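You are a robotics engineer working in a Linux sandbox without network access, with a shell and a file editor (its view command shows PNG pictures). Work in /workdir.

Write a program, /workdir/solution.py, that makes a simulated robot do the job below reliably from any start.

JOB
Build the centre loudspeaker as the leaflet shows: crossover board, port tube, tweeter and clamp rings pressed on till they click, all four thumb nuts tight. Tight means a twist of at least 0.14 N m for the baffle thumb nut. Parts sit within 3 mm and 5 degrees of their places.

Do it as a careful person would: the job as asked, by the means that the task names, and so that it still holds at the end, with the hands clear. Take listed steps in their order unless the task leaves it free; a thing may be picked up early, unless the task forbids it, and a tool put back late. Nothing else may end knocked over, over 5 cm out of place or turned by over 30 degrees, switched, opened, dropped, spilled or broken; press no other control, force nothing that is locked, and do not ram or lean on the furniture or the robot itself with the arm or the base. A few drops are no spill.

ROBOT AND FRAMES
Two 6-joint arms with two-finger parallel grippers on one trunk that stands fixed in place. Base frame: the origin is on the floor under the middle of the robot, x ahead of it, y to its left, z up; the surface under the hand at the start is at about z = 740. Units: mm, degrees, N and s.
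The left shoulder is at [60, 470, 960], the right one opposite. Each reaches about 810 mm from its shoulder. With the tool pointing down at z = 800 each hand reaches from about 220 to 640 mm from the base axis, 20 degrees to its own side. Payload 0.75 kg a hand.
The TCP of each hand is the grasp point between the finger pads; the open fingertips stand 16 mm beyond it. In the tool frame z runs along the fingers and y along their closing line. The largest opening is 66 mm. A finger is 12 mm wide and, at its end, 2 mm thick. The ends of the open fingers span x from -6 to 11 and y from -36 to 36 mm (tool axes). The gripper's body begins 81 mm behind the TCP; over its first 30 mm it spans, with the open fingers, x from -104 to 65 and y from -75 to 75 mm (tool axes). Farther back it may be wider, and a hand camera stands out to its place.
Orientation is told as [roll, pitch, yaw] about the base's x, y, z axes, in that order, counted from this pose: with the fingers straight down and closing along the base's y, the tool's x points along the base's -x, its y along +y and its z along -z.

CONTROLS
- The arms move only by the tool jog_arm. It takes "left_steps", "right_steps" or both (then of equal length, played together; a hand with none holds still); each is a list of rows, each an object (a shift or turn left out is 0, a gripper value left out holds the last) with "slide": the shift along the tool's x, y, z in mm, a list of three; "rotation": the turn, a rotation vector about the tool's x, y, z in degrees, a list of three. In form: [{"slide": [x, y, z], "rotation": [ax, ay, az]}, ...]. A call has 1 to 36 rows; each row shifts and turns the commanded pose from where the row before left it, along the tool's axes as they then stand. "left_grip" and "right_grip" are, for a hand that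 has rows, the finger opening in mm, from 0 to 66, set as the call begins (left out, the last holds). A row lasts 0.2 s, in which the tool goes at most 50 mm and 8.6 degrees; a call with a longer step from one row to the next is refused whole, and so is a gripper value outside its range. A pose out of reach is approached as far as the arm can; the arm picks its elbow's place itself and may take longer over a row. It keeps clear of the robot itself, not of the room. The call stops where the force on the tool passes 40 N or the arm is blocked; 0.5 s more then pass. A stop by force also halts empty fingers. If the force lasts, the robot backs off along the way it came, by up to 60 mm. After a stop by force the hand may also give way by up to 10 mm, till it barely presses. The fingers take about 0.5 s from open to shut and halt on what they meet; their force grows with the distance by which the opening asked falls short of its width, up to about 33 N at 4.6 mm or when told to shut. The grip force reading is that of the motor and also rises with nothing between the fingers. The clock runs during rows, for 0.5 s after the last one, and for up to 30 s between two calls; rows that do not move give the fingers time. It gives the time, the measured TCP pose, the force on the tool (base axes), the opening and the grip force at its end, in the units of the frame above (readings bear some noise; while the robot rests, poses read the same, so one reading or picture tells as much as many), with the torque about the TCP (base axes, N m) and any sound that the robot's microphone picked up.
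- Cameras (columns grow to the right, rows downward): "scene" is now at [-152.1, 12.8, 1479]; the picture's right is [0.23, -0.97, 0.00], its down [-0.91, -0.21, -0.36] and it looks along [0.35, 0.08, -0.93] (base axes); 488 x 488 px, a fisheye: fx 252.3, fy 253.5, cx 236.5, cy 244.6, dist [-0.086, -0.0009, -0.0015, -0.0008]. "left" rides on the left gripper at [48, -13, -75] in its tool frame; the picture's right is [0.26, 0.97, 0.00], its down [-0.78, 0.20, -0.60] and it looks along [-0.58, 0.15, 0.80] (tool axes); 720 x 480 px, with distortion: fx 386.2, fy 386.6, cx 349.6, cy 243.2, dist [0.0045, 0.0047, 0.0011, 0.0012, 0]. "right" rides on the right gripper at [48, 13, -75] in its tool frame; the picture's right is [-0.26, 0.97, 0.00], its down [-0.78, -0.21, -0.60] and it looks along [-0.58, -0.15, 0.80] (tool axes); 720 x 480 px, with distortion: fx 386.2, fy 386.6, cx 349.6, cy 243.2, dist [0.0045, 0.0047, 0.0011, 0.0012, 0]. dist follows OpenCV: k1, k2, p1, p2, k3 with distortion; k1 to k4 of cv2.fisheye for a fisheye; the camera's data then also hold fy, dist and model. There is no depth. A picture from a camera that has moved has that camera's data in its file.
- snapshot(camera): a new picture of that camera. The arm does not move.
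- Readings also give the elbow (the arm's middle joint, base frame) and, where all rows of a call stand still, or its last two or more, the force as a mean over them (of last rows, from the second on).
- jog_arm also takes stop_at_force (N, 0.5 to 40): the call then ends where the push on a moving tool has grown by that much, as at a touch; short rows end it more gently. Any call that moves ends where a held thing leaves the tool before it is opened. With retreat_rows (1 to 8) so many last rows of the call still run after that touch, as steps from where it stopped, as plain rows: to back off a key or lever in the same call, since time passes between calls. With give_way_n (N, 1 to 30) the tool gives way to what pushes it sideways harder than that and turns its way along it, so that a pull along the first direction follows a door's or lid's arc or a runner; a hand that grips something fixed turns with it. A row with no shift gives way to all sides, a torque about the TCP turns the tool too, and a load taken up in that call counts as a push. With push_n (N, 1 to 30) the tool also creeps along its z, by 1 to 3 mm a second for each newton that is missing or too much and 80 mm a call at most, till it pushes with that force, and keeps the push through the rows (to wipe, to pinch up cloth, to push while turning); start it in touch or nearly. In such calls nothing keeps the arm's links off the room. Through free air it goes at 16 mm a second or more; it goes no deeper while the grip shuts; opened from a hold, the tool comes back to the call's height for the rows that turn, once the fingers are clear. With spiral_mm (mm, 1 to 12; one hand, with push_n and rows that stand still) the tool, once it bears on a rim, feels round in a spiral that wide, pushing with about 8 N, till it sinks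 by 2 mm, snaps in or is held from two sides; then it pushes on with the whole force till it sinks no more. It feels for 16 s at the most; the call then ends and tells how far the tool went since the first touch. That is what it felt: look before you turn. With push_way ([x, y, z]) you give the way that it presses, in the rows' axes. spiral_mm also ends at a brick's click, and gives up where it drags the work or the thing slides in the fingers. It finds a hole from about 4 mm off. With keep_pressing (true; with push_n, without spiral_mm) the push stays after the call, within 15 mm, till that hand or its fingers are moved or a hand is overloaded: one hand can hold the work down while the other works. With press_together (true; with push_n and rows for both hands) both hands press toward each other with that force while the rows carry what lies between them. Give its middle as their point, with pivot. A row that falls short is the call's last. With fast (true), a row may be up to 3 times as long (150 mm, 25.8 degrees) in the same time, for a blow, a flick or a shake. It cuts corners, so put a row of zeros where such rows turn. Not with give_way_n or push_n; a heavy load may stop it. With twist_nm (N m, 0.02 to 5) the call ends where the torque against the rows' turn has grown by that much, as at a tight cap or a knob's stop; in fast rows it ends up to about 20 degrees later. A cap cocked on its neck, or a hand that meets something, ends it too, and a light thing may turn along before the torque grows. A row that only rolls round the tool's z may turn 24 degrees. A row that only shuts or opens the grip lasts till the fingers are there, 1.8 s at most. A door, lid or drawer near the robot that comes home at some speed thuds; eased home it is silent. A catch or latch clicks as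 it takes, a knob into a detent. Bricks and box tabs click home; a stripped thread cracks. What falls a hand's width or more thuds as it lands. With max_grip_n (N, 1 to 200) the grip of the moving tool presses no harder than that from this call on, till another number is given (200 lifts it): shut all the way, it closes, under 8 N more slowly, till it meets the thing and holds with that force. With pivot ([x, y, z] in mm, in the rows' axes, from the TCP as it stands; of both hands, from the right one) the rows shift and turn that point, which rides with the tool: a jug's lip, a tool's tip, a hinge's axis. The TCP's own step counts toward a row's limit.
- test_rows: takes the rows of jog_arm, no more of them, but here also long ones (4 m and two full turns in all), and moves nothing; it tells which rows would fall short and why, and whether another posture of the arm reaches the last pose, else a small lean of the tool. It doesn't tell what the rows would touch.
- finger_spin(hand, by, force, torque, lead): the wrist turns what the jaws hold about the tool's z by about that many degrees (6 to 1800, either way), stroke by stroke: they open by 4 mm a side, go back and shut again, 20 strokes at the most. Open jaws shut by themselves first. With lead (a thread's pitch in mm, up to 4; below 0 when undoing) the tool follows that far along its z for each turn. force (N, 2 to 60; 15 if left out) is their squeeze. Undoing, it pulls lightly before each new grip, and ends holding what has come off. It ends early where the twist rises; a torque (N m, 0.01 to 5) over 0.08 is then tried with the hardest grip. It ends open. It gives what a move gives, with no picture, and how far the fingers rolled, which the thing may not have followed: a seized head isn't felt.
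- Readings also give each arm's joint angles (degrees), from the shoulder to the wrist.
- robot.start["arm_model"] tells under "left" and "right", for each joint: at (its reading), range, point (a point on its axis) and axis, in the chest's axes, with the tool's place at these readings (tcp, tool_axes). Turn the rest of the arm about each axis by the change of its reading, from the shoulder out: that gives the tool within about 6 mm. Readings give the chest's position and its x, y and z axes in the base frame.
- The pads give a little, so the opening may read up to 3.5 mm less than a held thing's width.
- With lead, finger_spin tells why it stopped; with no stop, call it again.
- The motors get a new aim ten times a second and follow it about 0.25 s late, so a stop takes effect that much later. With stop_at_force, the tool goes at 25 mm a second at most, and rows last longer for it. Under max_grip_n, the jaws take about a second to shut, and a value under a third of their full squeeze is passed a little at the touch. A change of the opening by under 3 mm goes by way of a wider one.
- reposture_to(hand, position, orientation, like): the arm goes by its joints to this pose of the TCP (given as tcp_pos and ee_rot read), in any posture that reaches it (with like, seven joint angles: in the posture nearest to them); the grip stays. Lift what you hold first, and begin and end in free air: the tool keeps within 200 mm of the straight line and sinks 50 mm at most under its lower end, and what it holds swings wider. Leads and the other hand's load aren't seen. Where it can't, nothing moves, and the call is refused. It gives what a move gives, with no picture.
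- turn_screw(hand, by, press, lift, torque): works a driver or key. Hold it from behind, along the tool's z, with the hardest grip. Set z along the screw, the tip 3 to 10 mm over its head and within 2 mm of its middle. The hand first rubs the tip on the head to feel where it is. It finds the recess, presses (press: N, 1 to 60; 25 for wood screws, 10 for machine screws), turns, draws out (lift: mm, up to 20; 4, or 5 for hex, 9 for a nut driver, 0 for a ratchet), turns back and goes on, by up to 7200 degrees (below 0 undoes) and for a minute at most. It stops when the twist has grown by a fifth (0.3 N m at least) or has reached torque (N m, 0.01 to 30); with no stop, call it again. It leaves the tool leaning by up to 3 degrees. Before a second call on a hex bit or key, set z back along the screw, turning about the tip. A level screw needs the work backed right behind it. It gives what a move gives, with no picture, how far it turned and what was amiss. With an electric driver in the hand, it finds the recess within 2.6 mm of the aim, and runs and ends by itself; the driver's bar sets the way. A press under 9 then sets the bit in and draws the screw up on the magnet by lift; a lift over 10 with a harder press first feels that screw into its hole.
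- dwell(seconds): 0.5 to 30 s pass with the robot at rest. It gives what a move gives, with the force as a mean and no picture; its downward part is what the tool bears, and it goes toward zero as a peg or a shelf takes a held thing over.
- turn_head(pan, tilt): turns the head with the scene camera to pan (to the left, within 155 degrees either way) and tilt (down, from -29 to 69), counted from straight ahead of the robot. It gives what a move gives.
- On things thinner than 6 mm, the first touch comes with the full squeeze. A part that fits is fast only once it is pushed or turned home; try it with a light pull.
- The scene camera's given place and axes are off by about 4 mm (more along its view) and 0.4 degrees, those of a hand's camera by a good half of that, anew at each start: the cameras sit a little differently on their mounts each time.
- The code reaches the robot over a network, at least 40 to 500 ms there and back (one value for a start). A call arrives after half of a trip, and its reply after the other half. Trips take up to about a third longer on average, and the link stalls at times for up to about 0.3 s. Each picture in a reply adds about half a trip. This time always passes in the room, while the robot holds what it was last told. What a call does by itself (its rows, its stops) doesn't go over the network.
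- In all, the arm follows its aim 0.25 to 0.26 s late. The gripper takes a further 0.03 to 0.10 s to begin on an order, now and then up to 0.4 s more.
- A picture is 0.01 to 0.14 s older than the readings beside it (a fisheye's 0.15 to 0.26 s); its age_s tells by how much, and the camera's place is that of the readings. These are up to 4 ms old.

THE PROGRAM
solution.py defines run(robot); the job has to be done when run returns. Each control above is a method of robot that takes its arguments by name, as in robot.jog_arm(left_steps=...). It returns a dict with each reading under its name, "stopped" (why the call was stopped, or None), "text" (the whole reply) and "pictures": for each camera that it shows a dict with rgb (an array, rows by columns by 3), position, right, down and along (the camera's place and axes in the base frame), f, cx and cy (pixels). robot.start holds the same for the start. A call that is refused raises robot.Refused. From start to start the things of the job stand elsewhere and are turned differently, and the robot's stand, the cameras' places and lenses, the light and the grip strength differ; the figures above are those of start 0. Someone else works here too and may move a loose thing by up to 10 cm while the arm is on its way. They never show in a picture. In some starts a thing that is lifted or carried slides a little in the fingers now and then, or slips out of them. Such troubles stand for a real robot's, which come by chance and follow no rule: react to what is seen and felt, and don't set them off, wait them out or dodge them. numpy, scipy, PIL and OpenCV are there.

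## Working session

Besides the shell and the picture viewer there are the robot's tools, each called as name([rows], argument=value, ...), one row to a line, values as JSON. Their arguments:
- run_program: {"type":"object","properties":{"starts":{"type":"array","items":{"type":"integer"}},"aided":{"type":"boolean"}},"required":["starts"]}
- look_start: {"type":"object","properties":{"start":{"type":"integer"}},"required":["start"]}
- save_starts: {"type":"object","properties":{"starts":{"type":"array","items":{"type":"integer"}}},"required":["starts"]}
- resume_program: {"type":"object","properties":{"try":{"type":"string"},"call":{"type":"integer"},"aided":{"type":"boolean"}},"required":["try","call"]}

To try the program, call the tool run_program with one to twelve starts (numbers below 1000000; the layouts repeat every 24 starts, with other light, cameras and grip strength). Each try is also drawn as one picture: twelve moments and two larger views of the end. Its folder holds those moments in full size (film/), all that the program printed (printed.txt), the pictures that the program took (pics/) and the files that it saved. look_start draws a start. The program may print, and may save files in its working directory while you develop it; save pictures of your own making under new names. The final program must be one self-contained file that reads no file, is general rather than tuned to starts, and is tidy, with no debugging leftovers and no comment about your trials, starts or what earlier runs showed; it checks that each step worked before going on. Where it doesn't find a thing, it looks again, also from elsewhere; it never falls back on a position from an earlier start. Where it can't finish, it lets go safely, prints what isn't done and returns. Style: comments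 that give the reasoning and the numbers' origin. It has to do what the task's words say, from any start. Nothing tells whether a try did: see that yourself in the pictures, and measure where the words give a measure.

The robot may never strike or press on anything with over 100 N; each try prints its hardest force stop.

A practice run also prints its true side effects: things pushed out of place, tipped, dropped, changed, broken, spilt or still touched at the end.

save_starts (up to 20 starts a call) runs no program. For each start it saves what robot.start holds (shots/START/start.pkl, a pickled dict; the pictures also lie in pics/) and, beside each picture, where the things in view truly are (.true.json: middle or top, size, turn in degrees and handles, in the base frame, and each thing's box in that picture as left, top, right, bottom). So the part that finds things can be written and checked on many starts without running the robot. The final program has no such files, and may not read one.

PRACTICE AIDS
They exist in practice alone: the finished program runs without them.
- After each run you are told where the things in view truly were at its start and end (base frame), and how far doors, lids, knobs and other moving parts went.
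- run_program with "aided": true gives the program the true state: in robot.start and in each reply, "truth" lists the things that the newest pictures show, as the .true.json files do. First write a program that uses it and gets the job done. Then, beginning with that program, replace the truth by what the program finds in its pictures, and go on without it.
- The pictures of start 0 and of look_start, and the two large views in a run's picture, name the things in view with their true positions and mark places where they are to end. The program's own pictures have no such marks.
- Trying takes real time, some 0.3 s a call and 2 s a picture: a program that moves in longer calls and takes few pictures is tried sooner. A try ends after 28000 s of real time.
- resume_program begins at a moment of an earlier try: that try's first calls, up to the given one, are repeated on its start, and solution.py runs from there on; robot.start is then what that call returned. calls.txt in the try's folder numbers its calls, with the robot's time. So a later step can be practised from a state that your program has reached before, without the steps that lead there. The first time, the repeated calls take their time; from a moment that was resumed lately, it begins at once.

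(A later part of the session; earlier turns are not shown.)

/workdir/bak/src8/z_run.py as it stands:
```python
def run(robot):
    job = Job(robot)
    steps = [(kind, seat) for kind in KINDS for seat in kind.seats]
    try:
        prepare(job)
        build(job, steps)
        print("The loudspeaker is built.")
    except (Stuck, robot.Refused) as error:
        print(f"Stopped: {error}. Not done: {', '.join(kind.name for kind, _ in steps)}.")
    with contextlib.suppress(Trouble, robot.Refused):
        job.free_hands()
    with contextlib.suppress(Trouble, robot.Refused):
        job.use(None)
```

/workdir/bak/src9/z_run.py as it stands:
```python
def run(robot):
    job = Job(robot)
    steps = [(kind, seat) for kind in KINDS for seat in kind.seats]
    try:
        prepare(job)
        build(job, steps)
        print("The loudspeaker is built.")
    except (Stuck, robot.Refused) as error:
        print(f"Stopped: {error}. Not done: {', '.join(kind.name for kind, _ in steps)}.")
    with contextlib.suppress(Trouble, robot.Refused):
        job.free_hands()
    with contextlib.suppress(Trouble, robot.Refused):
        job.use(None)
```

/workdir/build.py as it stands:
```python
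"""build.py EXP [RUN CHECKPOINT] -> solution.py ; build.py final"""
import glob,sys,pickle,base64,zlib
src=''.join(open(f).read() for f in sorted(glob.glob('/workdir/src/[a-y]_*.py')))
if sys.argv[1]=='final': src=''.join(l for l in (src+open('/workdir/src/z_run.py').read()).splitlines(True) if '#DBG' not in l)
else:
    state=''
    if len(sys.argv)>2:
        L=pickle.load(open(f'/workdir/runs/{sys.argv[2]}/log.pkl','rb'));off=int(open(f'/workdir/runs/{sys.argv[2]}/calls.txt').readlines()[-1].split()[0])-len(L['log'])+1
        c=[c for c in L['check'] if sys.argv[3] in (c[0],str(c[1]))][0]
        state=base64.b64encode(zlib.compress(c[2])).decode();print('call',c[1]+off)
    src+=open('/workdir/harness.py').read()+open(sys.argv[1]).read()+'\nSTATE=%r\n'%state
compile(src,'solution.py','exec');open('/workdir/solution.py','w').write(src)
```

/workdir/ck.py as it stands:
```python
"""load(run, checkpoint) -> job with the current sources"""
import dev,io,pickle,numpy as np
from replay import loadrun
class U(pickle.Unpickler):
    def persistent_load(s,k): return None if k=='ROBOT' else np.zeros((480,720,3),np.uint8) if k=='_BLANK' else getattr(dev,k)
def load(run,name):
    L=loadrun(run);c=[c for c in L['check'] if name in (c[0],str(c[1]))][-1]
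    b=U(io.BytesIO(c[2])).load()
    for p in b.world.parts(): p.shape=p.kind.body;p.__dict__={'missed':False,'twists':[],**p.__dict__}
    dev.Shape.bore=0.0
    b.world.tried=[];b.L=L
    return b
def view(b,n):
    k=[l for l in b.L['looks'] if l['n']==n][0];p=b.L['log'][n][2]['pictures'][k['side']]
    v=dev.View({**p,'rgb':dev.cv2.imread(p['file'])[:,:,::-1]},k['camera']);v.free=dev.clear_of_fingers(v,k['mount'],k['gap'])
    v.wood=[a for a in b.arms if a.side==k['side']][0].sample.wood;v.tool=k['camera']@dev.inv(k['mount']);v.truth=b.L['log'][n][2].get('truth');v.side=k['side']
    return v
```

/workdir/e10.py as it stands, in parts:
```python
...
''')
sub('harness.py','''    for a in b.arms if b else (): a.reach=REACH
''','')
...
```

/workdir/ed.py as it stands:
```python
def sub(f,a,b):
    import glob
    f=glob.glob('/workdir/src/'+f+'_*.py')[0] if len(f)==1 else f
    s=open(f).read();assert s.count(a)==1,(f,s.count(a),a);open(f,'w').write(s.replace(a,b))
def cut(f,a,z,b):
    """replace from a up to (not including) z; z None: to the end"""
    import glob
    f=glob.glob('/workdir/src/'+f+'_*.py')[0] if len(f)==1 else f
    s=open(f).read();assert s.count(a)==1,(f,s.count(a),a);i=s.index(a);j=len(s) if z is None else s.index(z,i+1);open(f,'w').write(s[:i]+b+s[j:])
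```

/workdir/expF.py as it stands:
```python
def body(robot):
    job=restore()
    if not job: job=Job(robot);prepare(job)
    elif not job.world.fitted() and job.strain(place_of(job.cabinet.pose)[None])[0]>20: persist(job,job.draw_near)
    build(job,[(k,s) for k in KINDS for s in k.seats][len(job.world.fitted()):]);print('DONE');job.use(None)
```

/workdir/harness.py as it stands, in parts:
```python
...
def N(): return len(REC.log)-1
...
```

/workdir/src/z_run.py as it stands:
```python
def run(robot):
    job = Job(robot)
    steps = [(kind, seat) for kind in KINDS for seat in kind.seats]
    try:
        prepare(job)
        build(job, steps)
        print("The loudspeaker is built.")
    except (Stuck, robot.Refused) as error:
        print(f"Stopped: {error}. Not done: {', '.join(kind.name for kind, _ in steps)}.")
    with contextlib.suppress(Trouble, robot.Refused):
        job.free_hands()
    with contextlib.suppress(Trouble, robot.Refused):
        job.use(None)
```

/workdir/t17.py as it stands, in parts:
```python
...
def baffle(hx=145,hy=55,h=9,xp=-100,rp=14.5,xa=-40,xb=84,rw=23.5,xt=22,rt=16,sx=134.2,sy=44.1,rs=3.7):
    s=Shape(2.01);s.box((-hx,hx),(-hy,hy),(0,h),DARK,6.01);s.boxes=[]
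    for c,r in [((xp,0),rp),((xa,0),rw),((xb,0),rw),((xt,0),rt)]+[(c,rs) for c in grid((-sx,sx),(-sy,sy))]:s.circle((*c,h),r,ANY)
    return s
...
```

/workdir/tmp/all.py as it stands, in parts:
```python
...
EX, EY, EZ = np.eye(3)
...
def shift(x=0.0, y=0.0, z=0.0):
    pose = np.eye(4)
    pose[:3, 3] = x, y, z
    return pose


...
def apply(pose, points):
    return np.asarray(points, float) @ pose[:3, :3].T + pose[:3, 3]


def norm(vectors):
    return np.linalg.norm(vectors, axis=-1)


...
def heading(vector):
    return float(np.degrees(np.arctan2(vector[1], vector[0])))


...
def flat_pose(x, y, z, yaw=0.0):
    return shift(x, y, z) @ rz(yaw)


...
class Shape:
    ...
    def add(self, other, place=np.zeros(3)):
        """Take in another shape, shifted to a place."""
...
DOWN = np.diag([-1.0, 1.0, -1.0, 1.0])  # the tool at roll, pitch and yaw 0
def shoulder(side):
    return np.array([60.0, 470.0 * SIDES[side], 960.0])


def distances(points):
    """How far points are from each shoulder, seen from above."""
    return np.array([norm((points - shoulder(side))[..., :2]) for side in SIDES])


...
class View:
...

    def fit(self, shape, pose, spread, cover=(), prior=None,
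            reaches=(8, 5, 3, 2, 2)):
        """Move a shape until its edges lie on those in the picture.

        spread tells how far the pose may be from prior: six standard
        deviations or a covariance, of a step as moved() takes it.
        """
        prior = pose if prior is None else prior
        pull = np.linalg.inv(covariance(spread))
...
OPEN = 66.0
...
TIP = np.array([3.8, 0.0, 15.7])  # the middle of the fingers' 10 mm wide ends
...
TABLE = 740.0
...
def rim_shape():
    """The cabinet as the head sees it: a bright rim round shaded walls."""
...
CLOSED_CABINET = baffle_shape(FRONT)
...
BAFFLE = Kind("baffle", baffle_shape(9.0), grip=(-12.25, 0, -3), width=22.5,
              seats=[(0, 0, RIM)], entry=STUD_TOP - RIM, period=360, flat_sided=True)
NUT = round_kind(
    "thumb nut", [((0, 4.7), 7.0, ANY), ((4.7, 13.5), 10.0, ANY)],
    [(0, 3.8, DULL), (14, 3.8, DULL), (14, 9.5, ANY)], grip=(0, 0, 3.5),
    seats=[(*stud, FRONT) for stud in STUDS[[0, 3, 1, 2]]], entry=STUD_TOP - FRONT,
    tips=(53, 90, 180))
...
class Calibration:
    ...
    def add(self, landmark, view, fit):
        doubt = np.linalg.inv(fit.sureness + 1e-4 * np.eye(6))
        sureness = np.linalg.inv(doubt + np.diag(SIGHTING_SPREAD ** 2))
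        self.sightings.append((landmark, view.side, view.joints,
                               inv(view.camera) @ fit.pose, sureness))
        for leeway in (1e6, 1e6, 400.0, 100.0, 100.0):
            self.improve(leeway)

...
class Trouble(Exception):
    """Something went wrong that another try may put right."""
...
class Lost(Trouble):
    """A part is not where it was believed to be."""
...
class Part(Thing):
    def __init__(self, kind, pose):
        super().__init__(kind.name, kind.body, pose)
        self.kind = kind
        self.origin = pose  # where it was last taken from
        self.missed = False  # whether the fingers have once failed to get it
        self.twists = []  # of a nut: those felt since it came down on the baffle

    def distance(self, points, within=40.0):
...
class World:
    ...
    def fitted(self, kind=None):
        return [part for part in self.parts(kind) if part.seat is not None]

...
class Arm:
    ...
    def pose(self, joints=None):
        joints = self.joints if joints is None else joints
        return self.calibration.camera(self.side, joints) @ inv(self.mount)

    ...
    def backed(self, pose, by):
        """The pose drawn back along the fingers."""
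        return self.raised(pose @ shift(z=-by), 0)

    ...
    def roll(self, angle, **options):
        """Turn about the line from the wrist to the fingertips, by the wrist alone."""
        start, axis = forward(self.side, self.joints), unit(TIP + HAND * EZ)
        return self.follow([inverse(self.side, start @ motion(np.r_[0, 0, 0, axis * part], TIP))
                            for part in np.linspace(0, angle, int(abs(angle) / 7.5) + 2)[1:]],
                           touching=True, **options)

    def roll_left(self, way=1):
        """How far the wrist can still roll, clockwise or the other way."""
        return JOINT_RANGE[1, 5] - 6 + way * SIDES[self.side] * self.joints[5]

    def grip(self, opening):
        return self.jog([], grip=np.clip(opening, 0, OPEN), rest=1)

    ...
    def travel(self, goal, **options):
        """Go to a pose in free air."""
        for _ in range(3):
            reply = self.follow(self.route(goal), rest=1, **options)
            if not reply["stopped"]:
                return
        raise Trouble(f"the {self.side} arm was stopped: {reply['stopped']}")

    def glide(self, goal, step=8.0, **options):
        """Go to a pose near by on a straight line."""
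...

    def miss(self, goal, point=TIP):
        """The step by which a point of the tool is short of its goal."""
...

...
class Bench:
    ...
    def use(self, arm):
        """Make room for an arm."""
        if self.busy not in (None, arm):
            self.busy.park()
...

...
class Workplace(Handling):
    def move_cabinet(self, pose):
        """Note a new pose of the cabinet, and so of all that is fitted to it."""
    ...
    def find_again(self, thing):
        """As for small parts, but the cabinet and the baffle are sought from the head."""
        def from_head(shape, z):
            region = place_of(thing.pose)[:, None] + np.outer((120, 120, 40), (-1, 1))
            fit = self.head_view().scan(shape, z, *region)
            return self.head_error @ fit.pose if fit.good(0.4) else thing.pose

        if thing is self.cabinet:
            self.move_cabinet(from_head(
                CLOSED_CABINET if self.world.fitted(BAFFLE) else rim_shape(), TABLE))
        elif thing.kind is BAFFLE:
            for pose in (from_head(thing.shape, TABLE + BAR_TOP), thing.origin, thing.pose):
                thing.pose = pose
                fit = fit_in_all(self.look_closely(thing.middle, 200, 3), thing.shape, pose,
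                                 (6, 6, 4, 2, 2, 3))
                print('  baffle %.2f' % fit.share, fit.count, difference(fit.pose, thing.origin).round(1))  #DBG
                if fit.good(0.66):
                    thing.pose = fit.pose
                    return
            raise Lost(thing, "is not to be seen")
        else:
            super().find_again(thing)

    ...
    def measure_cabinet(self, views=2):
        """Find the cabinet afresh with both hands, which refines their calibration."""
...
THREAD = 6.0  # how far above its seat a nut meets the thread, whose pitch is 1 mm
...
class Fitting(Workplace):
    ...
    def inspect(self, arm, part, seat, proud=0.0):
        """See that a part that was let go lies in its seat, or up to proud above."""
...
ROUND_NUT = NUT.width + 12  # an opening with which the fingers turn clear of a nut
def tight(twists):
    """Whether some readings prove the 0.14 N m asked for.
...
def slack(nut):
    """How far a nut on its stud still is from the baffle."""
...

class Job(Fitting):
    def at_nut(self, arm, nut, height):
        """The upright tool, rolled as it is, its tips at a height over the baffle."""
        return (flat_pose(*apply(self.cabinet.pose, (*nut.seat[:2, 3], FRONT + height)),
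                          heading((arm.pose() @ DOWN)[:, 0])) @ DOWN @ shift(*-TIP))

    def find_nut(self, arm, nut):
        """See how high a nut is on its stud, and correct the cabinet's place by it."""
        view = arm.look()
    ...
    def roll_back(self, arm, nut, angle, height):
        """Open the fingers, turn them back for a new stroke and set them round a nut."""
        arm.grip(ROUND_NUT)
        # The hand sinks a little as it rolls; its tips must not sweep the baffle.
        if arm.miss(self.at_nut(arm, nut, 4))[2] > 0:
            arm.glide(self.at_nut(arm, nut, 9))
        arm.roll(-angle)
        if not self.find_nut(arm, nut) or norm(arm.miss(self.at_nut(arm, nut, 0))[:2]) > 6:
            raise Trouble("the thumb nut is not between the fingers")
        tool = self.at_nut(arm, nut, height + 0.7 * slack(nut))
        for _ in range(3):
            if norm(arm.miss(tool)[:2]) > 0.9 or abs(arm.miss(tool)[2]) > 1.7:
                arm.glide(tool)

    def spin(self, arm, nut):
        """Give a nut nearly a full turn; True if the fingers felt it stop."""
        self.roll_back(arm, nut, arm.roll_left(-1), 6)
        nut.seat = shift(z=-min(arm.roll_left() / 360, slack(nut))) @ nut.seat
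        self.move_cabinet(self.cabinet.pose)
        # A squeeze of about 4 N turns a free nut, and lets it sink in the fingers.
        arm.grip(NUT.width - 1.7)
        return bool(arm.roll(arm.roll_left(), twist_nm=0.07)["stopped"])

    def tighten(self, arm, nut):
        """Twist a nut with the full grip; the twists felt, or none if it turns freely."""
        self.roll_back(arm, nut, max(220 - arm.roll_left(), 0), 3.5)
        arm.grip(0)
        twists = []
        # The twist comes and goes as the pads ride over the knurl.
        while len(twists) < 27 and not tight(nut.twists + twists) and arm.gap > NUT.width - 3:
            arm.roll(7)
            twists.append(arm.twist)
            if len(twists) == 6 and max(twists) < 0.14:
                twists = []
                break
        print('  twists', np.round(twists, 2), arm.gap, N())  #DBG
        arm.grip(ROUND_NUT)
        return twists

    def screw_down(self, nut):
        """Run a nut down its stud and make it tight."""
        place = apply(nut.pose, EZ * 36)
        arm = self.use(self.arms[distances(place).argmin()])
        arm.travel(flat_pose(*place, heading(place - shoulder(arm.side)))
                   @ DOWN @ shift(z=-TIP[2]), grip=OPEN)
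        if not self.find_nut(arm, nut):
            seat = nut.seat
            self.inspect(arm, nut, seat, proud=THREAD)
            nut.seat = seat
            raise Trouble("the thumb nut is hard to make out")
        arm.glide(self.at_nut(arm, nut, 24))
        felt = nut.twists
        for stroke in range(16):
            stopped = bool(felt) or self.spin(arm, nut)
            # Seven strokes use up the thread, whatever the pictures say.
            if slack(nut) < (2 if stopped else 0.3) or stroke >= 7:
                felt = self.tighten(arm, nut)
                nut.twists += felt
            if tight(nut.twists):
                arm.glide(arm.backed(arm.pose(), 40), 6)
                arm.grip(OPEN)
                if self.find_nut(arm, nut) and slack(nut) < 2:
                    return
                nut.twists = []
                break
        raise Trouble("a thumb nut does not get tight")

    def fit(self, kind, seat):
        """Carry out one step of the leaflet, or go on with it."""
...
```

```bash
cd /workdir && cat > e11.py <<'E'
from ed import *
sub('n','''class Job(Fitting):''','''def free_run(nut):
    """By how many degrees a nut can surely be turned before it meets the baffle.

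    Its height is seen to within a turn; its count of turns can only be too high.
    """
    return 360 * max(THREAD - 0.4 - nut.turns, slack(nut) - 1)


class Job(Fitting):''')
cut('n','''        if not self.find_nut(arm, nut) or norm''','''        tool = self.at_nut(arm, nut, height''','''        if not self.find_nut(arm, nut):
            raise Lost(self.cabinet, "has slid away")
        if norm(arm.miss(self.at_nut(arm, nut, 0))[:2]) > 6:
            raise Trouble("the thumb nut is not between the fingers")
''')
cut('n','''    def spin(self''','''    def fit(self''','''    def spin(self, arm, nut):
        """Give a free nut up to a turn.

        It must stop short of the baffle: pads that slip round a nut walk it
        out of the fingers, and the whole cabinet with it.
        """
        self.roll_back(arm, nut, arm.roll_left(-1), 6)
        # A squeeze of about 6 N turns a free nut, and lets it sink in the fingers.
        arm.grip(NUT.width - 2)
        room = arm.roll_left()
        arm.roll(np.clip(free_run(nut), 0, room), twist_nm=0.08)
        turns = (room - arm.roll_left()) / 360
        nut.turns += turns
        nut.seat = shift(z=-min(turns, slack(nut))) @ nut.seat
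        self.move_cabinet(self.cabinet.pose)

    def tighten(self, arm, nut):
        """Turn a nut on with the full grip, feeling the twist after each step."""
        self.roll_back(arm, nut, 200 * (arm.roll_left() < 100), 3.5)
        arm.grip(0)
        left, step = min(arm.roll_left(), 190), 7
        while left > 0 and not tight(nut.twists) and arm.gap > NUT.width - 3:
            arm.roll(step)
            nut.twists.append(arm.twist)
            left, step = left - step, 7
            # A weak grip rides over the knurl every 30 degrees. Short steps
            # catch the peaks of the twist; after two, it takes a new hold.
            if arm.twist > 0.13:
                left, step = min(left, 60), 3
        print('  twists', np.round(nut.twists[-24:], 2), arm.gap, N(), len(nut.twists))  #DBG
        arm.grip(ROUND_NUT)

    def screw_down(self, nut):
        """Run a nut down its stud and make it tight."""
        place = apply(nut.pose, EZ * 36)
        arm = self.use(self.arms[distances(place).argmin()])
        yaw = heading(place - shoulder(arm.side)) + self.dice.uniform(-90, 90) * (nut.turns > 0)
        arm.travel(flat_pose(*place, yaw) @ DOWN @ shift(z=-TIP[2]), grip=OPEN)
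        if not self.find_nut(arm, nut):
            if nut.turns > 0:
                raise Lost(self.cabinet, "has slid away")
            seat = nut.seat
            self.inspect(arm, nut, seat, proud=THREAD)
            nut.seat = seat
            raise Trouble("the thumb nut is hard to make out")
        arm.glide(self.at_nut(arm, nut, 24))
        for stroke in range(30):
            if free_run(nut) > 50 and stroke < 12 and nut.turns < THREAD + 3:
                self.spin(arm, nut)
            else:
                self.tighten(arm, nut)
            if tight(nut.twists):
                arm.glide(arm.backed(arm.pose(), 40), 6)
                arm.grip(OPEN)
                if self.find_nut(arm, nut) and slack(nut) < 2:
                    return
                nut.twists = []
                break
        raise Trouble("a thumb nut does not get tight")

''')
sub('h','''        self.twists = []  # of a nut: those felt since it came down on the baffle
''','''        self.turns = 0.0  # of a nut: how far it has been spun down its stud
        self.twists = []  # and what was felt in tightening it
''')
sub('m','''                CLOSED_CABINET if self.world.fitted(BAFFLE) else rim_shape(), TABLE))
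''','''                CLOSED_CABINET if self.world.fitted(BAFFLE) else rim_shape(), TABLE))
            self.measure_cabinet(1)
''')
for f in ('harness.py','ck.py'): sub(f,"'twists':[]","'twists':[],'turns':0.0")
E
python3 e11.py; for s in 40 42 29; do ls runs/026_start$s/pics | grep png | sed 's/.png//g; s/_left/l/g; s/_right/r/g' | sort -n | awk '$1+0>140 && $1+0<460' | tr '\n' ' '; echo; done
```

```text
142l 144l 152l 155l 163l 165l 174r 177r 184r 187r 194r 197r 205r 207r 216l 219l 226l 228l 236l 238l 240l 242l 244l 251l 253l 255l 257l 259l 265l 267l 270r 272r 276l 279l 286l 288l 290l 298l 300l 303l 310l 312l 314l 327l 329l 332l 340l 342l 344l 371l 373l 376l 383l 385l 387l 416l 418l 421l 424l 431l 433l 435l 445l 447l 451l 458l 
141r 144r 151r 154r 161r 163r 165r 169l 171l 173l 180l 182l 184l 186l 188l 190l 192l 194l 197l 202l 208l 214l 220l 225l 231l 237l 239l 242r 245r 248l 251l 259l 261l 268l 271l 280l 282l 284l 291l 300l 302l 305l 312l 315l 317l 329l 331l 334l 342l 344l 346l 372l 374l 377l 379l 381l 384l 386l 389l 396l 398l 400l 426l 428l 431l 434l 441l 443l 445l 456l 
141l 150r 153r 160r 162r 170r 173r 181r 183r 190r 193r 195r 198l 200l 203l 209l 211l 213l 215l 217l 223l 225l 228r 231r 234l 237l 244l 247l 249l 259l 268l 270l 273l 280l 282l 284l 297l 299l 302l 310l 312l 314l 340l 342l 345l 353l 355l 357l 383l 385l 387l 390l 397l 399l 401l 414l 417r 420r 427r 429r 432r 439r 447r 453r 457r 
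```

```bash
cd /workdir && python3 build.py expF.py && cat > lint.py <<'E'
import ast,sys,builtins,re,glob
src=''.join(l for f in sorted(glob.glob('/workdir/src/*.py')) for l in open(f) if '#DBG' not in l);t=ast.parse(src)
defs=set();uses=set()
for n in ast.walk(t):
    if isinstance(n,(ast.FunctionDef,ast.ClassDef)): defs.add(n.name)
    elif isinstance(n,ast.Name): (uses if isinstance(n.ctx,ast.Load) else defs).add(n.id)
    elif isinstance(n,ast.arg): defs.add(n.arg)
    elif isinstance(n,ast.alias): defs.add((n.asname or n.name).split('.')[0])
    elif isinstance(n,ast.ExceptHandler) and n.name: defs.add(n.name)
ld={n.attr for n in ast.walk(t) if isinstance(n,ast.Attribute) and isinstance(n.ctx,ast.Load)}
st={n.attr for n in ast.walk(t) if isinstance(n,ast.Attribute) and not isinstance(n.ctx,ast.Load)}
print('undefined',uses-defs-set(dir(builtins)));print('unused',(defs|st)-uses-ld)
print('long',[(i+1,len(l)) for i,l in enumerate(src.splitlines()) if len(l)>99],len(src.splitlines()))
E
python3 lint.py
```

```text
undefined set()
unused {'_', 'run', 'rx'}
long [] 3050
```

run_program(starts=[45,46,59,30,31,24,25,27,32,36], aided=true)

```text
start 45: the program ran to its end; ended at 2314 s after 1291 calls; force stops 0; side effects: none; picture: runs/027_start45/film.png
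truly, at the start (base frame, mm): speaker cabinet middle [549.0, 154.0, 788.0], turned -93.0 degrees; window brace middle [522.0, 431.0, 778.0], turned 1.0 degrees; front baffle middle [488.0, 570.0, 762.0], turned 1.0 degrees; felt pad middle [380.0, 428.0, 757.0], turned 1.0 degrees; felt pad middle [397.0, 233.0, 751.0], turned -87.0 degrees; woofer middle [313.0, -64.0, 761.0], turned 121.0 degrees; woofer middle [483.0, -73.0, 767.0], turned -123.0 degrees; crossover board middle [467.0, 427.0, 757.0], turned -72.0 degrees; tweeter middle [368.0, -187.0, 758.0], turned 180.0 degrees; port tube middle [623.0, -165.0, 767.0], turned -102.0 degrees; clamp ring middle [690.0, -260.0, 746.0], turned 9.0 degrees; clamp ring middle [372.0, 46.0, 746.0], turned -93.0 degrees; baffle thumb nut middle [429.0, -164.0, 753.0], turned -32.0 degrees; baffle thumb nut middle [443.0, 163.0, 747.0], turned 60.0 degrees; baffle thumb nut middle [392.0, -303.0, 747.0], turned 173.0 degrees; baffle thumb nut middle [374.0, 105.0, 747.0], turned 81.0 degrees
truly, at the end (base frame, mm): speaker cabinet middle [373.0, 200.0, 788.0], turned -93.0 degrees; front baffle middle [373.0, 194.0, 819.0], turned -93.0 degrees; woofer middle [376.0, 240.0, 811.0], turned -46.0 degrees; woofer middle [369.0, 120.0, 811.0], turned -20.0 degrees; tweeter middle [372.0, 180.0, 821.0], turned 117.0 degrees; port tube middle [378.0, 298.0, 806.0], turned -30.0 degrees; clamp ring middle [369.0, 120.0, 830.0], turned -143.0 degrees; clamp ring middle [375.0, 240.0, 830.0], turned 87.0 degrees; baffle thumb nut middle [322.0, 63.0, 831.0], turned 29.0 degrees; baffle thumb nut middle [410.0, 58.0, 831.0], turned -73.0 degrees; orange plug middle [350.0, -471.0, 746.0], turned -175.0 degrees; orange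 plug middle [390.0, -471.0, 746.0], turned -80.0 degrees; orange lead middle [370.0, -613.0, 742.0]; red plug middle [424.0, -471.0, 746.0], turned -6.0 degrees; red lead middle [444.0, -613.0, 742.0]; red plug middle [464.0, -471.0, 746.0], turned -144.0 degrees

start 46: the program ran to its end; ended at 2363 s after 1347 calls; force stops 0; side effects: none; picture: runs/027_start46/film.png
truly, at the start (base frame, mm): speaker cabinet middle [487.0, 12.0, 788.0], turned -88.0 degrees; window brace middle [480.0, 285.0, 778.0], turned 0.0 degrees; front baffle middle [448.0, 425.0, 762.0], turned 0.0 degrees; felt pad middle [353.0, 94.0, 751.0], turned 37.0 degrees; felt pad middle [366.0, 275.0, 757.0], turned -136.0 degrees; woofer middle [610.0, -100.0, 761.0], turned -161.0 degrees; woofer middle [336.0, -143.0, 761.0], turned -66.0 degrees; crossover board middle [612.0, 23.0, 751.0], turned 130.0 degrees; tweeter middle [303.0, -345.0, 752.0], turned -163.0 degrees; port tube middle [438.0, -311.0, 773.0], turned 150.0 degrees; clamp ring middle [549.0, -515.0, 746.0], turned -63.0 degrees; clamp ring middle [355.0, -504.0, 746.0], turned -80.0 degrees; baffle thumb nut middle [475.0, -219.0, 753.0], turned 79.0 degrees; baffle thumb nut middle [594.0, -285.0, 753.0], turned 161.0 degrees; baffle thumb nut middle [351.0, -9.0, 747.0], turned 46.0 degrees; baffle thumb nut middle [594.0, -390.0, 753.0], turned 107.0 degrees
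truly, at the end (base frame, mm): speaker cabinet middle [327.0, 52.0, 788.0], turned -89.0 degrees; front baffle middle [327.0, 46.0, 819.0], turned -89.0 degrees; woofer middle [328.0, -28.0, 811.0], turned -70.0 degrees; woofer middle [326.0, 91.0, 811.0], turned -95.0 degrees; tweeter middle [328.0, 32.0, 821.0], turned 33.0 degrees; port tube middle [325.0, 150.0, 806.0], turned -149.0 degrees; clamp ring middle [329.0, -28.0, 830.0], turned -2.0 degrees; clamp ring middle [326.0, 92.0, 830.0], turned 175.0 degrees; baffle thumb nut middle [368.0, 181.0, 831.0], turned -141.0 degrees; baffle thumb nut middle [374.0, -87.0, 831.0], turned 11.0 degrees; baffle thumb nut middle [286.0, -89.0, 831.0], turned 150.0 degrees; orange plug middle [350.0, -621.0, 746.0], turned -175.0 degrees; orange plug middle [390.0, -621.0, 746.0], turned -80.0 degrees; red plug middle [424.0, -621.0, 746.0], turned -6.0 degrees; red plug middle [464.0, -621.0, 746.0], turned -144.0 degrees; blue gig t-shirt middle [442.0, 749.0, 793.0], its own corners (two of the hem, then the upper outer ends) [[532.0, 719.0, 742.0], [487.0, 737.0, 741.0], [518.0, 809.0, 755.0], [520.0, 787.0, 742.0]], the middle of its top edge [400.0, 748.0, 838.0], 10% lying open

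start 59: the program ran to its end; ended at 2319 s after 1304 calls; force stops 0; side effects: none; picture: runs/027_start59/film.png
truly, at the start (base frame, mm): speaker cabinet middle [414.0, 130.0, 788.0], turned -31.0 degrees; window brace middle [476.0, 378.0, 778.0], turned 4.0 degrees; front baffle middle [433.0, 515.0, 762.0], turned 4.0 degrees; felt pad middle [335.0, 367.0, 757.0], turned 4.0 degrees; felt pad middle [409.0, 373.0, 757.0], turned 4.0 degrees; woofer middle [502.0, -152.0, 767.0], turned -148.0 degrees; woofer middle [638.0, -216.0, 761.0], turned -8.0 degrees; crossover board middle [551.0, 390.0, 757.0], turned 12.0 degrees; tweeter middle [341.0, -165.0, 758.0], turned -26.0 degrees; port tube middle [562.0, -375.0, 767.0], turned -72.0 degrees; clamp ring middle [415.0, -112.0, 752.0], turned -90.0 degrees; clamp ring middle [415.0, -200.0, 752.0], turned -90.0 degrees; baffle thumb nut middle [365.0, -380.0, 747.0], turned -165.0 degrees; baffle thumb nut middle [566.0, -25.0, 747.0], turned -46.0 degrees; baffle thumb nut middle [357.0, -291.0, 753.0], turned 34.0 degrees; speaker driver tray middle [420.0, -190.0, 746.0], turned -90.0 degrees
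truly, at the end (base frame, mm): speaker cabinet middle [372.0, 212.0, 788.0], turned -2.0 degrees; front baffle middle [379.0, 211.0, 819.0], turned -2.0 degrees; woofer middle [332.0, 212.0, 811.0], turned -120.0 degrees; woofer middle [452.0, 208.0, 811.0], turned 36.0 degrees; tweeter middle [393.0, 210.0, 821.0], turned 27.0 degrees; port tube middle [275.0, 214.0, 806.0], turned -14.0 degrees; clamp ring middle [333.0, 212.0, 830.0], turned 88.0 degrees; clamp ring middle [453.0, 208.0, 830.0], turned -48.0 degrees; baffle thumb nut middle [511.0, 163.0, 831.0], turned -120.0 degrees; baffle thumb nut middle [514.0, 251.0, 831.0], turned -2.0 degrees; orange plug middle [300.0, -521.0, 746.0], turned -175.0 degrees; orange plug middle [340.0, -521.0, 746.0], turned -80.0 degrees; red plug middle [374.0, -521.0, 746.0], turned -6.0 degrees; red plug middle [414.0, -521.0, 746.0], turned -144.0 degrees; orange lead middle [320.0, -663.0, 742.0]; yellow plug middle [448.0, -521.0, 746.0], turned -175.0 degrees

start 30: the program ran to its end; ended at 2430 s after 1430 calls; force stops 0; side effects: none; picture: runs/027_start30/film.png
truly, at the start (base frame, mm): speaker cabinet middle [504.0, 85.0, 788.0], turned 91.0 degrees; window brace middle [509.0, 334.0, 778.0], turned 1.0 degrees; front baffle middle [475.0, 474.0, 762.0], turned 1.0 degrees; felt pad middle [360.0, 189.0, 751.0], turned 134.0 degrees; felt pad middle [423.0, 349.0, 757.0], turned 121.0 degrees; woofer middle [345.0, 43.0, 761.0], turned -29.0 degrees; woofer middle [309.0, -332.0, 761.0], turned -106.0 degrees; crossover board middle [644.0, 126.0, 751.0], turned -104.0 degrees; tweeter middle [390.0, -423.0, 752.0], turned 4.0 degrees; port tube middle [438.0, -248.0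, 773.0], turned 100.0 degrees; clamp ring middle [539.0, -434.0, 746.0], turned 148.0 degrees; clamp ring middle [717.0, -308.0, 746.0], turned -4.0 degrees; baffle thumb nut middle [414.0, 65.0, 747.0], turned 16.0 degrees; baffle thumb nut middle [613.0, -10.0, 747.0], turned -89.0 degrees; baffle thumb nut middle [619.0, -429.0, 747.0], turned 19.0 degrees; baffle thumb nut middle [457.0, -427.0, 747.0], turned -178.0 degrees
truly, at the end (base frame, mm): speaker cabinet middle [367.0, 75.0, 788.0], turned 88.0 degrees; front baffle middle [368.0, 81.0, 819.0], turned 88.0 degrees; woofer middle [371.0, 156.0, 811.0], turned -125.0 degrees; woofer middle [366.0, 35.0, 811.0], turned 90.0 degrees; tweeter middle [369.0, 95.0, 821.0], turned 25.0 degrees; port tube middle [364.0, -22.0, 806.0], turned 129.0 degrees; clamp ring middle [366.0, 35.0, 830.0], turned 55.0 degrees; clamp ring middle [371.0, 155.0, 830.0], turned -81.0 degrees; baffle thumb nut middle [417.0, 213.0, 831.0], turned 77.0 degrees; orange plug middle [350.0, -571.0, 746.0], turned -175.0 degrees; orange plug middle [390.0, -571.0, 746.0], turned -80.0 degrees; red plug middle [424.0, -571.0, 746.0], turned -6.0 degrees; red plug middle [464.0, -571.0, 746.0], turned -144.0 degrees; orange lead middle [370.0, -713.0, 742.0]; yellow plug middle [498.0, -571.0, 746.0], turned -175.0 degrees; speaker panel tray middle [476.0, 399.0, 749.0], turned -89.0 degrees

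start 31: the program ran to its end; ended at 2563 s after 1368 calls; force stops 0; side effects: none; picture: runs/027_start31/film.png
truly, at the start (base frame, mm): speaker cabinet middle [505.0, 162.0, 788.0], turned -89.0 degrees; window brace middle [512.0, 430.0, 778.0], turned 0.0 degrees; front baffle middle [480.0, 570.0, 762.0], turned 0.0 degrees; felt pad middle [419.0, 448.0, 757.0], turned -94.0 degrees; felt pad middle [386.0, 255.0, 751.0], turned -158.0 degrees; woofer middle [701.0, -167.0, 761.0], turned -26.0 degrees; woofer middle [606.0, -315.0, 761.0], turned 155.0 degrees; crossover board middle [585.0, 460.0, 757.0], turned 82.0 degrees; tweeter middle [479.0, -180.0, 758.0], turned 22.0 degrees; port tube middle [619.0, 101.0, 767.0], turned 58.0 degrees; clamp ring middle [318.0, 106.0, 746.0], turned 143.0 degrees; clamp ring middle [479.0, -347.0, 746.0], turned -145.0 degrees; baffle thumb nut middle [399.0, 53.0, 747.0], turned 76.0 degrees; baffle thumb nut middle [386.0, 146.0, 747.0], turned -173.0 degrees; baffle thumb nut middle [392.0, -310.0, 747.0], turned -116.0 degrees; baffle thumb nut middle [292.0, -101.0, 747.0], turned -147.0 degrees
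truly, at the end (base frame, mm): speaker cabinet middle [345.0, 204.0, 788.0], turned -88.0 degrees; front baffle middle [346.0, 197.0, 819.0], turned -88.0 degrees; woofer middle [344.0, 243.0, 811.0], turned -69.0 degrees; woofer middle [349.0, 123.0, 811.0], turned -30.0 degrees; tweeter middle [347.0, 183.0, 821.0], turned -140.0 degrees; port tube middle [342.0, 301.0, 806.0], turned -103.0 degrees; clamp ring middle [344.0, 243.0, 830.0], turned 176.0 degrees; clamp ring middle [349.0, 123.0, 830.0], turned 53.0 degrees; baffle thumb nut middle [395.0, 65.0, 831.0], turned -119.0 degrees; orange plug middle [350.0, -471.0, 746.0], turned -175.0 degrees; orange lead middle [370.0, -613.0, 742.0]; orange plug middle [390.0, -471.0, 746.0], turned -80.0 degrees; red plug middle [424.0, -471.0, 746.0], turned -6.0 degrees; red lead middle [444.0, -613.0, 742.0]; speaker panel tray middle [478.0, 503.0, 749.0], turned -92.0 degrees; red plug middle [464.0, -471.0, 746.0], turned -144.0 degrees

start 24: the program ran to its end; ended at 2529 s after 1397 calls; force stops 0; side effects: none; picture: runs/027_start24/film.png
truly, at the start (base frame, mm): speaker cabinet middle [542.0, 114.0, 788.0], turned -90.0 degrees; window brace middle [547.0, 380.0, 778.0], turned -8.0 degrees; front baffle middle [535.0, 523.0, 762.0], turned -8.0 degrees; felt pad middle [417.0, 183.0, 751.0], turned 44.0 degrees; felt pad middle [382.0, 97.0, 751.0], turned -88.0 degrees; woofer middle [425.0, -230.0, 767.0], turned 107.0 degrees; woofer middle [399.0, -3.0, 761.0], turned -15.0 degrees; crossover board middle [661.0, 81.0, 751.0], turned 106.0 degrees; tweeter middle [742.0, -244.0, 752.0], turned 84.0 degrees; port tube middle [489.0, -138.0, 773.0], turned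 170.0 degrees; clamp ring middle [494.0, -405.0, 746.0], turned 12.0 degrees; clamp ring middle [515.0, -200.0, 752.0], turned -90.0 degrees; baffle thumb nut middle [372.0, -370.0, 747.0], turned 165.0 degrees; baffle thumb nut middle [427.0, -294.0, 753.0], turned -58.0 degrees; baffle thumb nut middle [698.0, -331.0, 747.0], turned 52.0 degrees; baffle thumb nut middle [547.0, -146.0, 753.0], turned -5.0 degrees
truly, at the end (base frame, mm): speaker cabinet middle [390.0, 101.0, 788.0], turned -96.0 degrees; front baffle middle [390.0, 94.0, 819.0], turned -96.0 degrees; woofer middle [382.0, 21.0, 811.0], turned -62.0 degrees; woofer middle [394.0, 140.0, 811.0], turned -19.0 degrees; tweeter middle [389.0, 81.0, 821.0], turned -177.0 degrees; port tube middle [401.0, 198.0, 806.0], turned -140.0 degrees; clamp ring middle [383.0, 21.0, 830.0], turned -144.0 degrees; clamp ring middle [395.0, 140.0, 830.0], turned -109.0 degrees; baffle thumb nut middle [447.0, 224.0, 831.0], turned 82.0 degrees; orange plug middle [400.0, -521.0, 746.0], turned -175.0 degrees; orange plug middle [440.0, -521.0, 746.0], turned -80.0 degrees; red plug middle [474.0, -521.0, 746.0], turned -6.0 degrees; orange lead middle [420.0, -663.0, 742.0]; red plug middle [514.0, -521.0, 746.0], turned -144.0 degrees; red lead middle [494.0, -663.0, 742.0]; speaker panel tray middle [525.0, 448.0, 749.0], turned -98.0 degrees

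start 25: the program ran to its end; ended at 2778 s after 1237 calls; force stops 0; side effects: none; picture: runs/027_start25/film.png
truly, at the start (base frame, mm): speaker cabinet middle [495.0, 66.0, 788.0], turned -90.0 degrees; window brace middle [512.0, 330.0, 778.0], turned 0.0 degrees; front baffle middle [480.0, 470.0, 762.0], turned 0.0 degrees; felt pad middle [370.0, 330.0, 757.0], turned 0.0 degrees; felt pad middle [356.0, 185.0, 751.0], turned -104.0 degrees; woofer middle [644.0, -233.0, 761.0], turned 171.0 degrees; woofer middle [621.0, -63.0, 761.0], turned -156.0 degrees; crossover board middle [579.0, 365.0, 757.0], turned 88.0 degrees; tweeter middle [312.0, -309.0, 752.0], turned -138.0 degrees; port tube middle [432.0, -287.0, 773.0], turned 177.0 degrees; clamp ring middle [331.0, 76.0, 746.0], turned -162.0 degrees; clamp ring middle [579.0, -445.0, 746.0], turned 172.0 degrees; baffle thumb nut middle [377.0, -57.0, 747.0], turned -56.0 degrees; baffle thumb nut middle [641.0, -168.0, 747.0], turned 97.0 degrees; baffle thumb nut middle [530.0, -193.0, 753.0], turned -97.0 degrees; speaker driver tray middle [470.0, -240.0, 746.0], turned -90.0 degrees
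truly, at the end (base frame, mm): speaker cabinet middle [347.0, 39.0, 788.0], turned -94.0 degrees; front baffle middle [347.0, 32.0, 819.0], turned -94.0 degrees; woofer middle [341.0, -42.0, 811.0], turned 152.0 degrees; woofer middle [350.0, 78.0, 811.0], turned -83.0 degrees; tweeter middle [346.0, 18.0, 821.0], turned -112.0 degrees; port tube middle [355.0, 136.0, 806.0], turned -128.0 degrees; clamp ring middle [350.0, 78.0, 830.0], turned -124.0 degrees; clamp ring middle [341.0, -42.0, 830.0], turned -136.0 degrees; baffle thumb nut middle [380.0, -104.0, 831.0], turned -107.0 degrees; baffle thumb nut middle [292.0, -98.0, 831.0], turned -115.0 degrees; orange plug middle [350.0, -571.0, 746.0], turned -175.0 degrees; orange plug middle [390.0, -571.0, 746.0], turned -80.0 degrees; red plug middle [424.0, -571.0, 746.0], turned -6.0 degrees; red plug middle [464.0, -571.0, 746.0], turned -144.0 degrees; orange lead middle [370.0, -713.0, 742.0]; yellow plug middle [498.0, -571.0, 746.0], turned -175.0 degrees

start 27: the program ran to its end; ended at 2332 s after 1343 calls; force stops 0; side effects: none; picture: runs/027_start27/film.png
truly, at the start (base frame, mm): speaker cabinet middle [558.0, 20.0, 788.0], turned -111.0 degrees; window brace middle [508.0, 284.0, 778.0], turned 0.0 degrees; front baffle middle [477.0, 424.0, 762.0], turned 0.0 degrees; felt pad middle [420.0, 310.0, 757.0], turned -139.0 degrees; felt pad middle [401.0, 58.0, 751.0], turned -160.0 degrees; woofer middle [739.0, -408.0, 761.0], turned 111.0 degrees; woofer middle [464.0, -322.0, 767.0], turned 0.0 degrees; crossover board middle [698.0, 336.0, 751.0], turned -53.0 degrees; tweeter middle [328.0, -464.0, 752.0], turned -149.0 degrees; port tube middle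 [451.0, -506.0, 767.0], turned 131.0 degrees; clamp ring middle [659.0, -290.0, 746.0], turned 83.0 degrees; clamp ring middle [448.0, -222.0, 752.0], turned -102.0 degrees; baffle thumb nut middle [590.0, -259.0, 753.0], turned 5.0 degrees; baffle thumb nut middle [516.0, -210.0, 753.0], turned 1.0 degrees; baffle thumb nut middle [419.0, -34.0, 747.0], turned -130.0 degrees; baffle thumb nut middle [416.0, -101.0, 747.0], turned 170.0 degrees
truly, at the end (base frame, mm): speaker cabinet middle [394.0, 36.0, 788.0], turned -116.0 degrees; front baffle middle [392.0, 29.0, 819.0], turned -116.0 degrees; woofer middle [360.0, -37.0, 811.0], turned -140.0 degrees; woofer middle [412.0, 70.0, 811.0], turned -71.0 degrees; tweeter middle [386.0, 17.0, 821.0], turned 109.0 degrees; port tube middle [438.0, 123.0, 806.0], turned -150.0 degrees; clamp ring middle [359.0, -37.0, 830.0], turned 44.0 degrees; clamp ring middle [412.0, 71.0, 830.0], turned 174.0 degrees; baffle thumb nut middle [490.0, 131.0, 831.0], turned 44.0 degrees; baffle thumb nut middle [372.0, -109.0, 831.0], turned 154.0 degrees; orange plug middle [350.0, -621.0, 746.0], turned -175.0 degrees; orange plug middle [390.0, -621.0, 746.0], turned -80.0 degrees; red plug middle [424.0, -621.0, 746.0], turned -6.0 degrees; red plug middle [464.0, -621.0, 746.0], turned -144.0 degrees; blue gig t-shirt middle [442.0, 749.0, 793.0], its own corners (two of the hem, then the upper outer ends) [[532.0, 719.0, 742.0], [487.0, 737.0, 741.0], [518.0, 809.0, 755.0], [520.0, 787.0, 742.0]], the middle of its top edge [400.0, 748.0, 838.0], 10% lying open; yellow plug middle [498.0, -621.0, 746.0], turned -175.0 degrees

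start 32: the program ran to its end; ended at 2602 s after 1395 calls; force stops 0; side effects: none; picture: runs/027_start32/film.png
truly, at the start (base frame, mm): speaker cabinet middle [450.0, 70.0, 788.0], turned -90.0 degrees; window brace middle [462.0, 330.0, 778.0], turned 0.0 degrees; front baffle middle [430.0, 470.0, 762.0], turned 0.0 degrees; felt pad middle [320.0, 330.0, 757.0], turned 0.0 degrees; felt pad middle [607.0, 148.0, 751.0], turned 126.0 degrees; woofer middle [342.0, 105.0, 761.0], turned -114.0 degrees; woofer middle [612.0, -223.0, 761.0], turned -48.0 degrees; crossover board middle [536.0, 370.0, 757.0], turned -95.0 degrees; tweeter middle [336.0, -262.0, 758.0], turned -176.0 degrees; port tube middle [410.0, -208.0, 773.0], turned -171.0 degrees; clamp ring middle [605.0, -136.0, 746.0], turned 86.0 degrees; clamp ring middle [396.0, -398.0, 746.0], turned -92.0 degrees; baffle thumb nut middle [472.0, -95.0, 750.0], turned -170.0 degrees; baffle thumb nut middle [528.0, -85.0, 747.0], turned 18.0 degrees; baffle thumb nut middle [520.0, -197.0, 753.0], turned -129.0 degrees; speaker driver tray middle [420.0, -240.0, 746.0], turned -90.0 degrees
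truly, at the end (base frame, mm): speaker cabinet middle [284.0, 52.0, 788.0], turned -91.0 degrees; front baffle middle [284.0, 46.0, 819.0], turned -91.0 degrees; felt pad middle [281.0, -48.0, 760.0], turned 89.0 degrees; woofer middle [284.0, 93.0, 811.0], turned -64.0 degrees; tweeter middle [284.0, 32.0, 821.0], turned -147.0 degrees; port tube middle [285.0, 150.0, 806.0], turned -125.0 degrees; clamp ring middle [605.0, -136.0, 746.0], turned 86.0 degrees; clamp ring middle [396.0, -398.0, 746.0], turned -92.0 degrees; orange plug middle [340.0, -571.0, 746.0], turned -80.0 degrees; red plug middle [374.0, -571.0, 746.0], turned -6.0 degrees; orange plug middle [300.0, -571.0, 746.0], turned -175.0 degrees; red plug middle [414.0, -571.0, 746.0], turned -144.0 degrees; yellow plug middle [448.0, -571.0, 746.0], turned -175.0 degrees; yellow plug middle [488.0, -571.0, 746.0], turned -80.0 degrees; orange lead middle [320.0, -713.0, 742.0]; red lead middle [394.0, -713.0, 742.0]

start 36: the program ran to its end; ended at 2262 s after 1291 calls; force stops 0; side effects: none; picture: runs/027_start36/film.png
truly, at the start (base frame, mm): speaker cabinet middle [450.0, 20.0, 788.0], turned -90.0 degrees; window brace middle [441.0, 286.0, 778.0], turned -2.0 degrees; front baffle middle [414.0, 427.0, 762.0], turned -2.0 degrees; felt pad middle [326.0, 134.0, 751.0], turned -57.0 degrees; felt pad middle [581.0, 132.0, 751.0], turned -54.0 degrees; woofer middle [295.0, 37.0, 761.0], turned 128.0 degrees; woofer middle [362.0, -374.0, 767.0], turned 121.0 degrees; crossover board middle [509.0, 284.0, 757.0], turned -92.0 degrees; tweeter middle [419.0, -289.0, 758.0], turned 31.0 degrees; port tube middle [343.0, -260.0, 773.0], turned -103.0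 degrees; clamp ring middle [614.0, -91.0, 746.0], turned 172.0 degrees; clamp ring middle [507.0, -479.0, 746.0], turned -3.0 degrees; baffle thumb nut middle [552.0, 54.0, 747.0], turned -31.0 degrees; baffle thumb nut middle [575.0, -348.0, 750.0], turned 106.0 degrees; speaker driver tray middle [420.0, -290.0, 746.0], turned -90.0 degrees; speaker panel tray middle [412.0, 352.0, 749.0], turned -92.0 degrees
truly, at the end (base frame, mm): speaker cabinet middle [377.0, 72.0, 788.0], turned -92.0 degrees; front baffle middle [378.0, 66.0, 819.0], turned -92.0 degrees; woofer middle [378.0, 112.0, 811.0], turned 95.0 degrees; woofer middle [376.0, -8.0, 811.0], turned 165.0 degrees; tweeter middle [377.0, 52.0, 821.0], turned -105.0 degrees; port tube middle [380.0, 170.0, 806.0], turned -60.0 degrees; clamp ring middle [379.0, 112.0, 830.0], turned 155.0 degrees; clamp ring middle [376.0, -8.0, 830.0], turned 55.0 degrees; baffle thumb nut middle [337.0, 202.0, 831.0], turned 142.0 degrees; baffle thumb nut middle [425.0, 199.0, 831.0], turned -63.0 degrees; orange plug middle [300.0, -621.0, 746.0], turned -175.0 degrees; orange plug middle [340.0, -621.0, 746.0], turned -80.0 degrees; red plug middle [374.0, -621.0, 746.0], turned -6.0 degrees; red plug middle [414.0, -621.0, 746.0], turned -144.0 degrees; blue gig t-shirt middle [392.0, 749.0, 793.0], its own corners (two of the hem, then the upper outer ends) [[482.0, 719.0, 742.0], [437.0, 737.0, 741.0], [468.0, 809.0, 755.0], [470.0, 787.0, 742.0]], the middle of its top edge [350.0, 748.0, 838.0], 10% lying open; yellow plug middle [448.0, -621.0, 746.0], turned -175.0 degrees
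```

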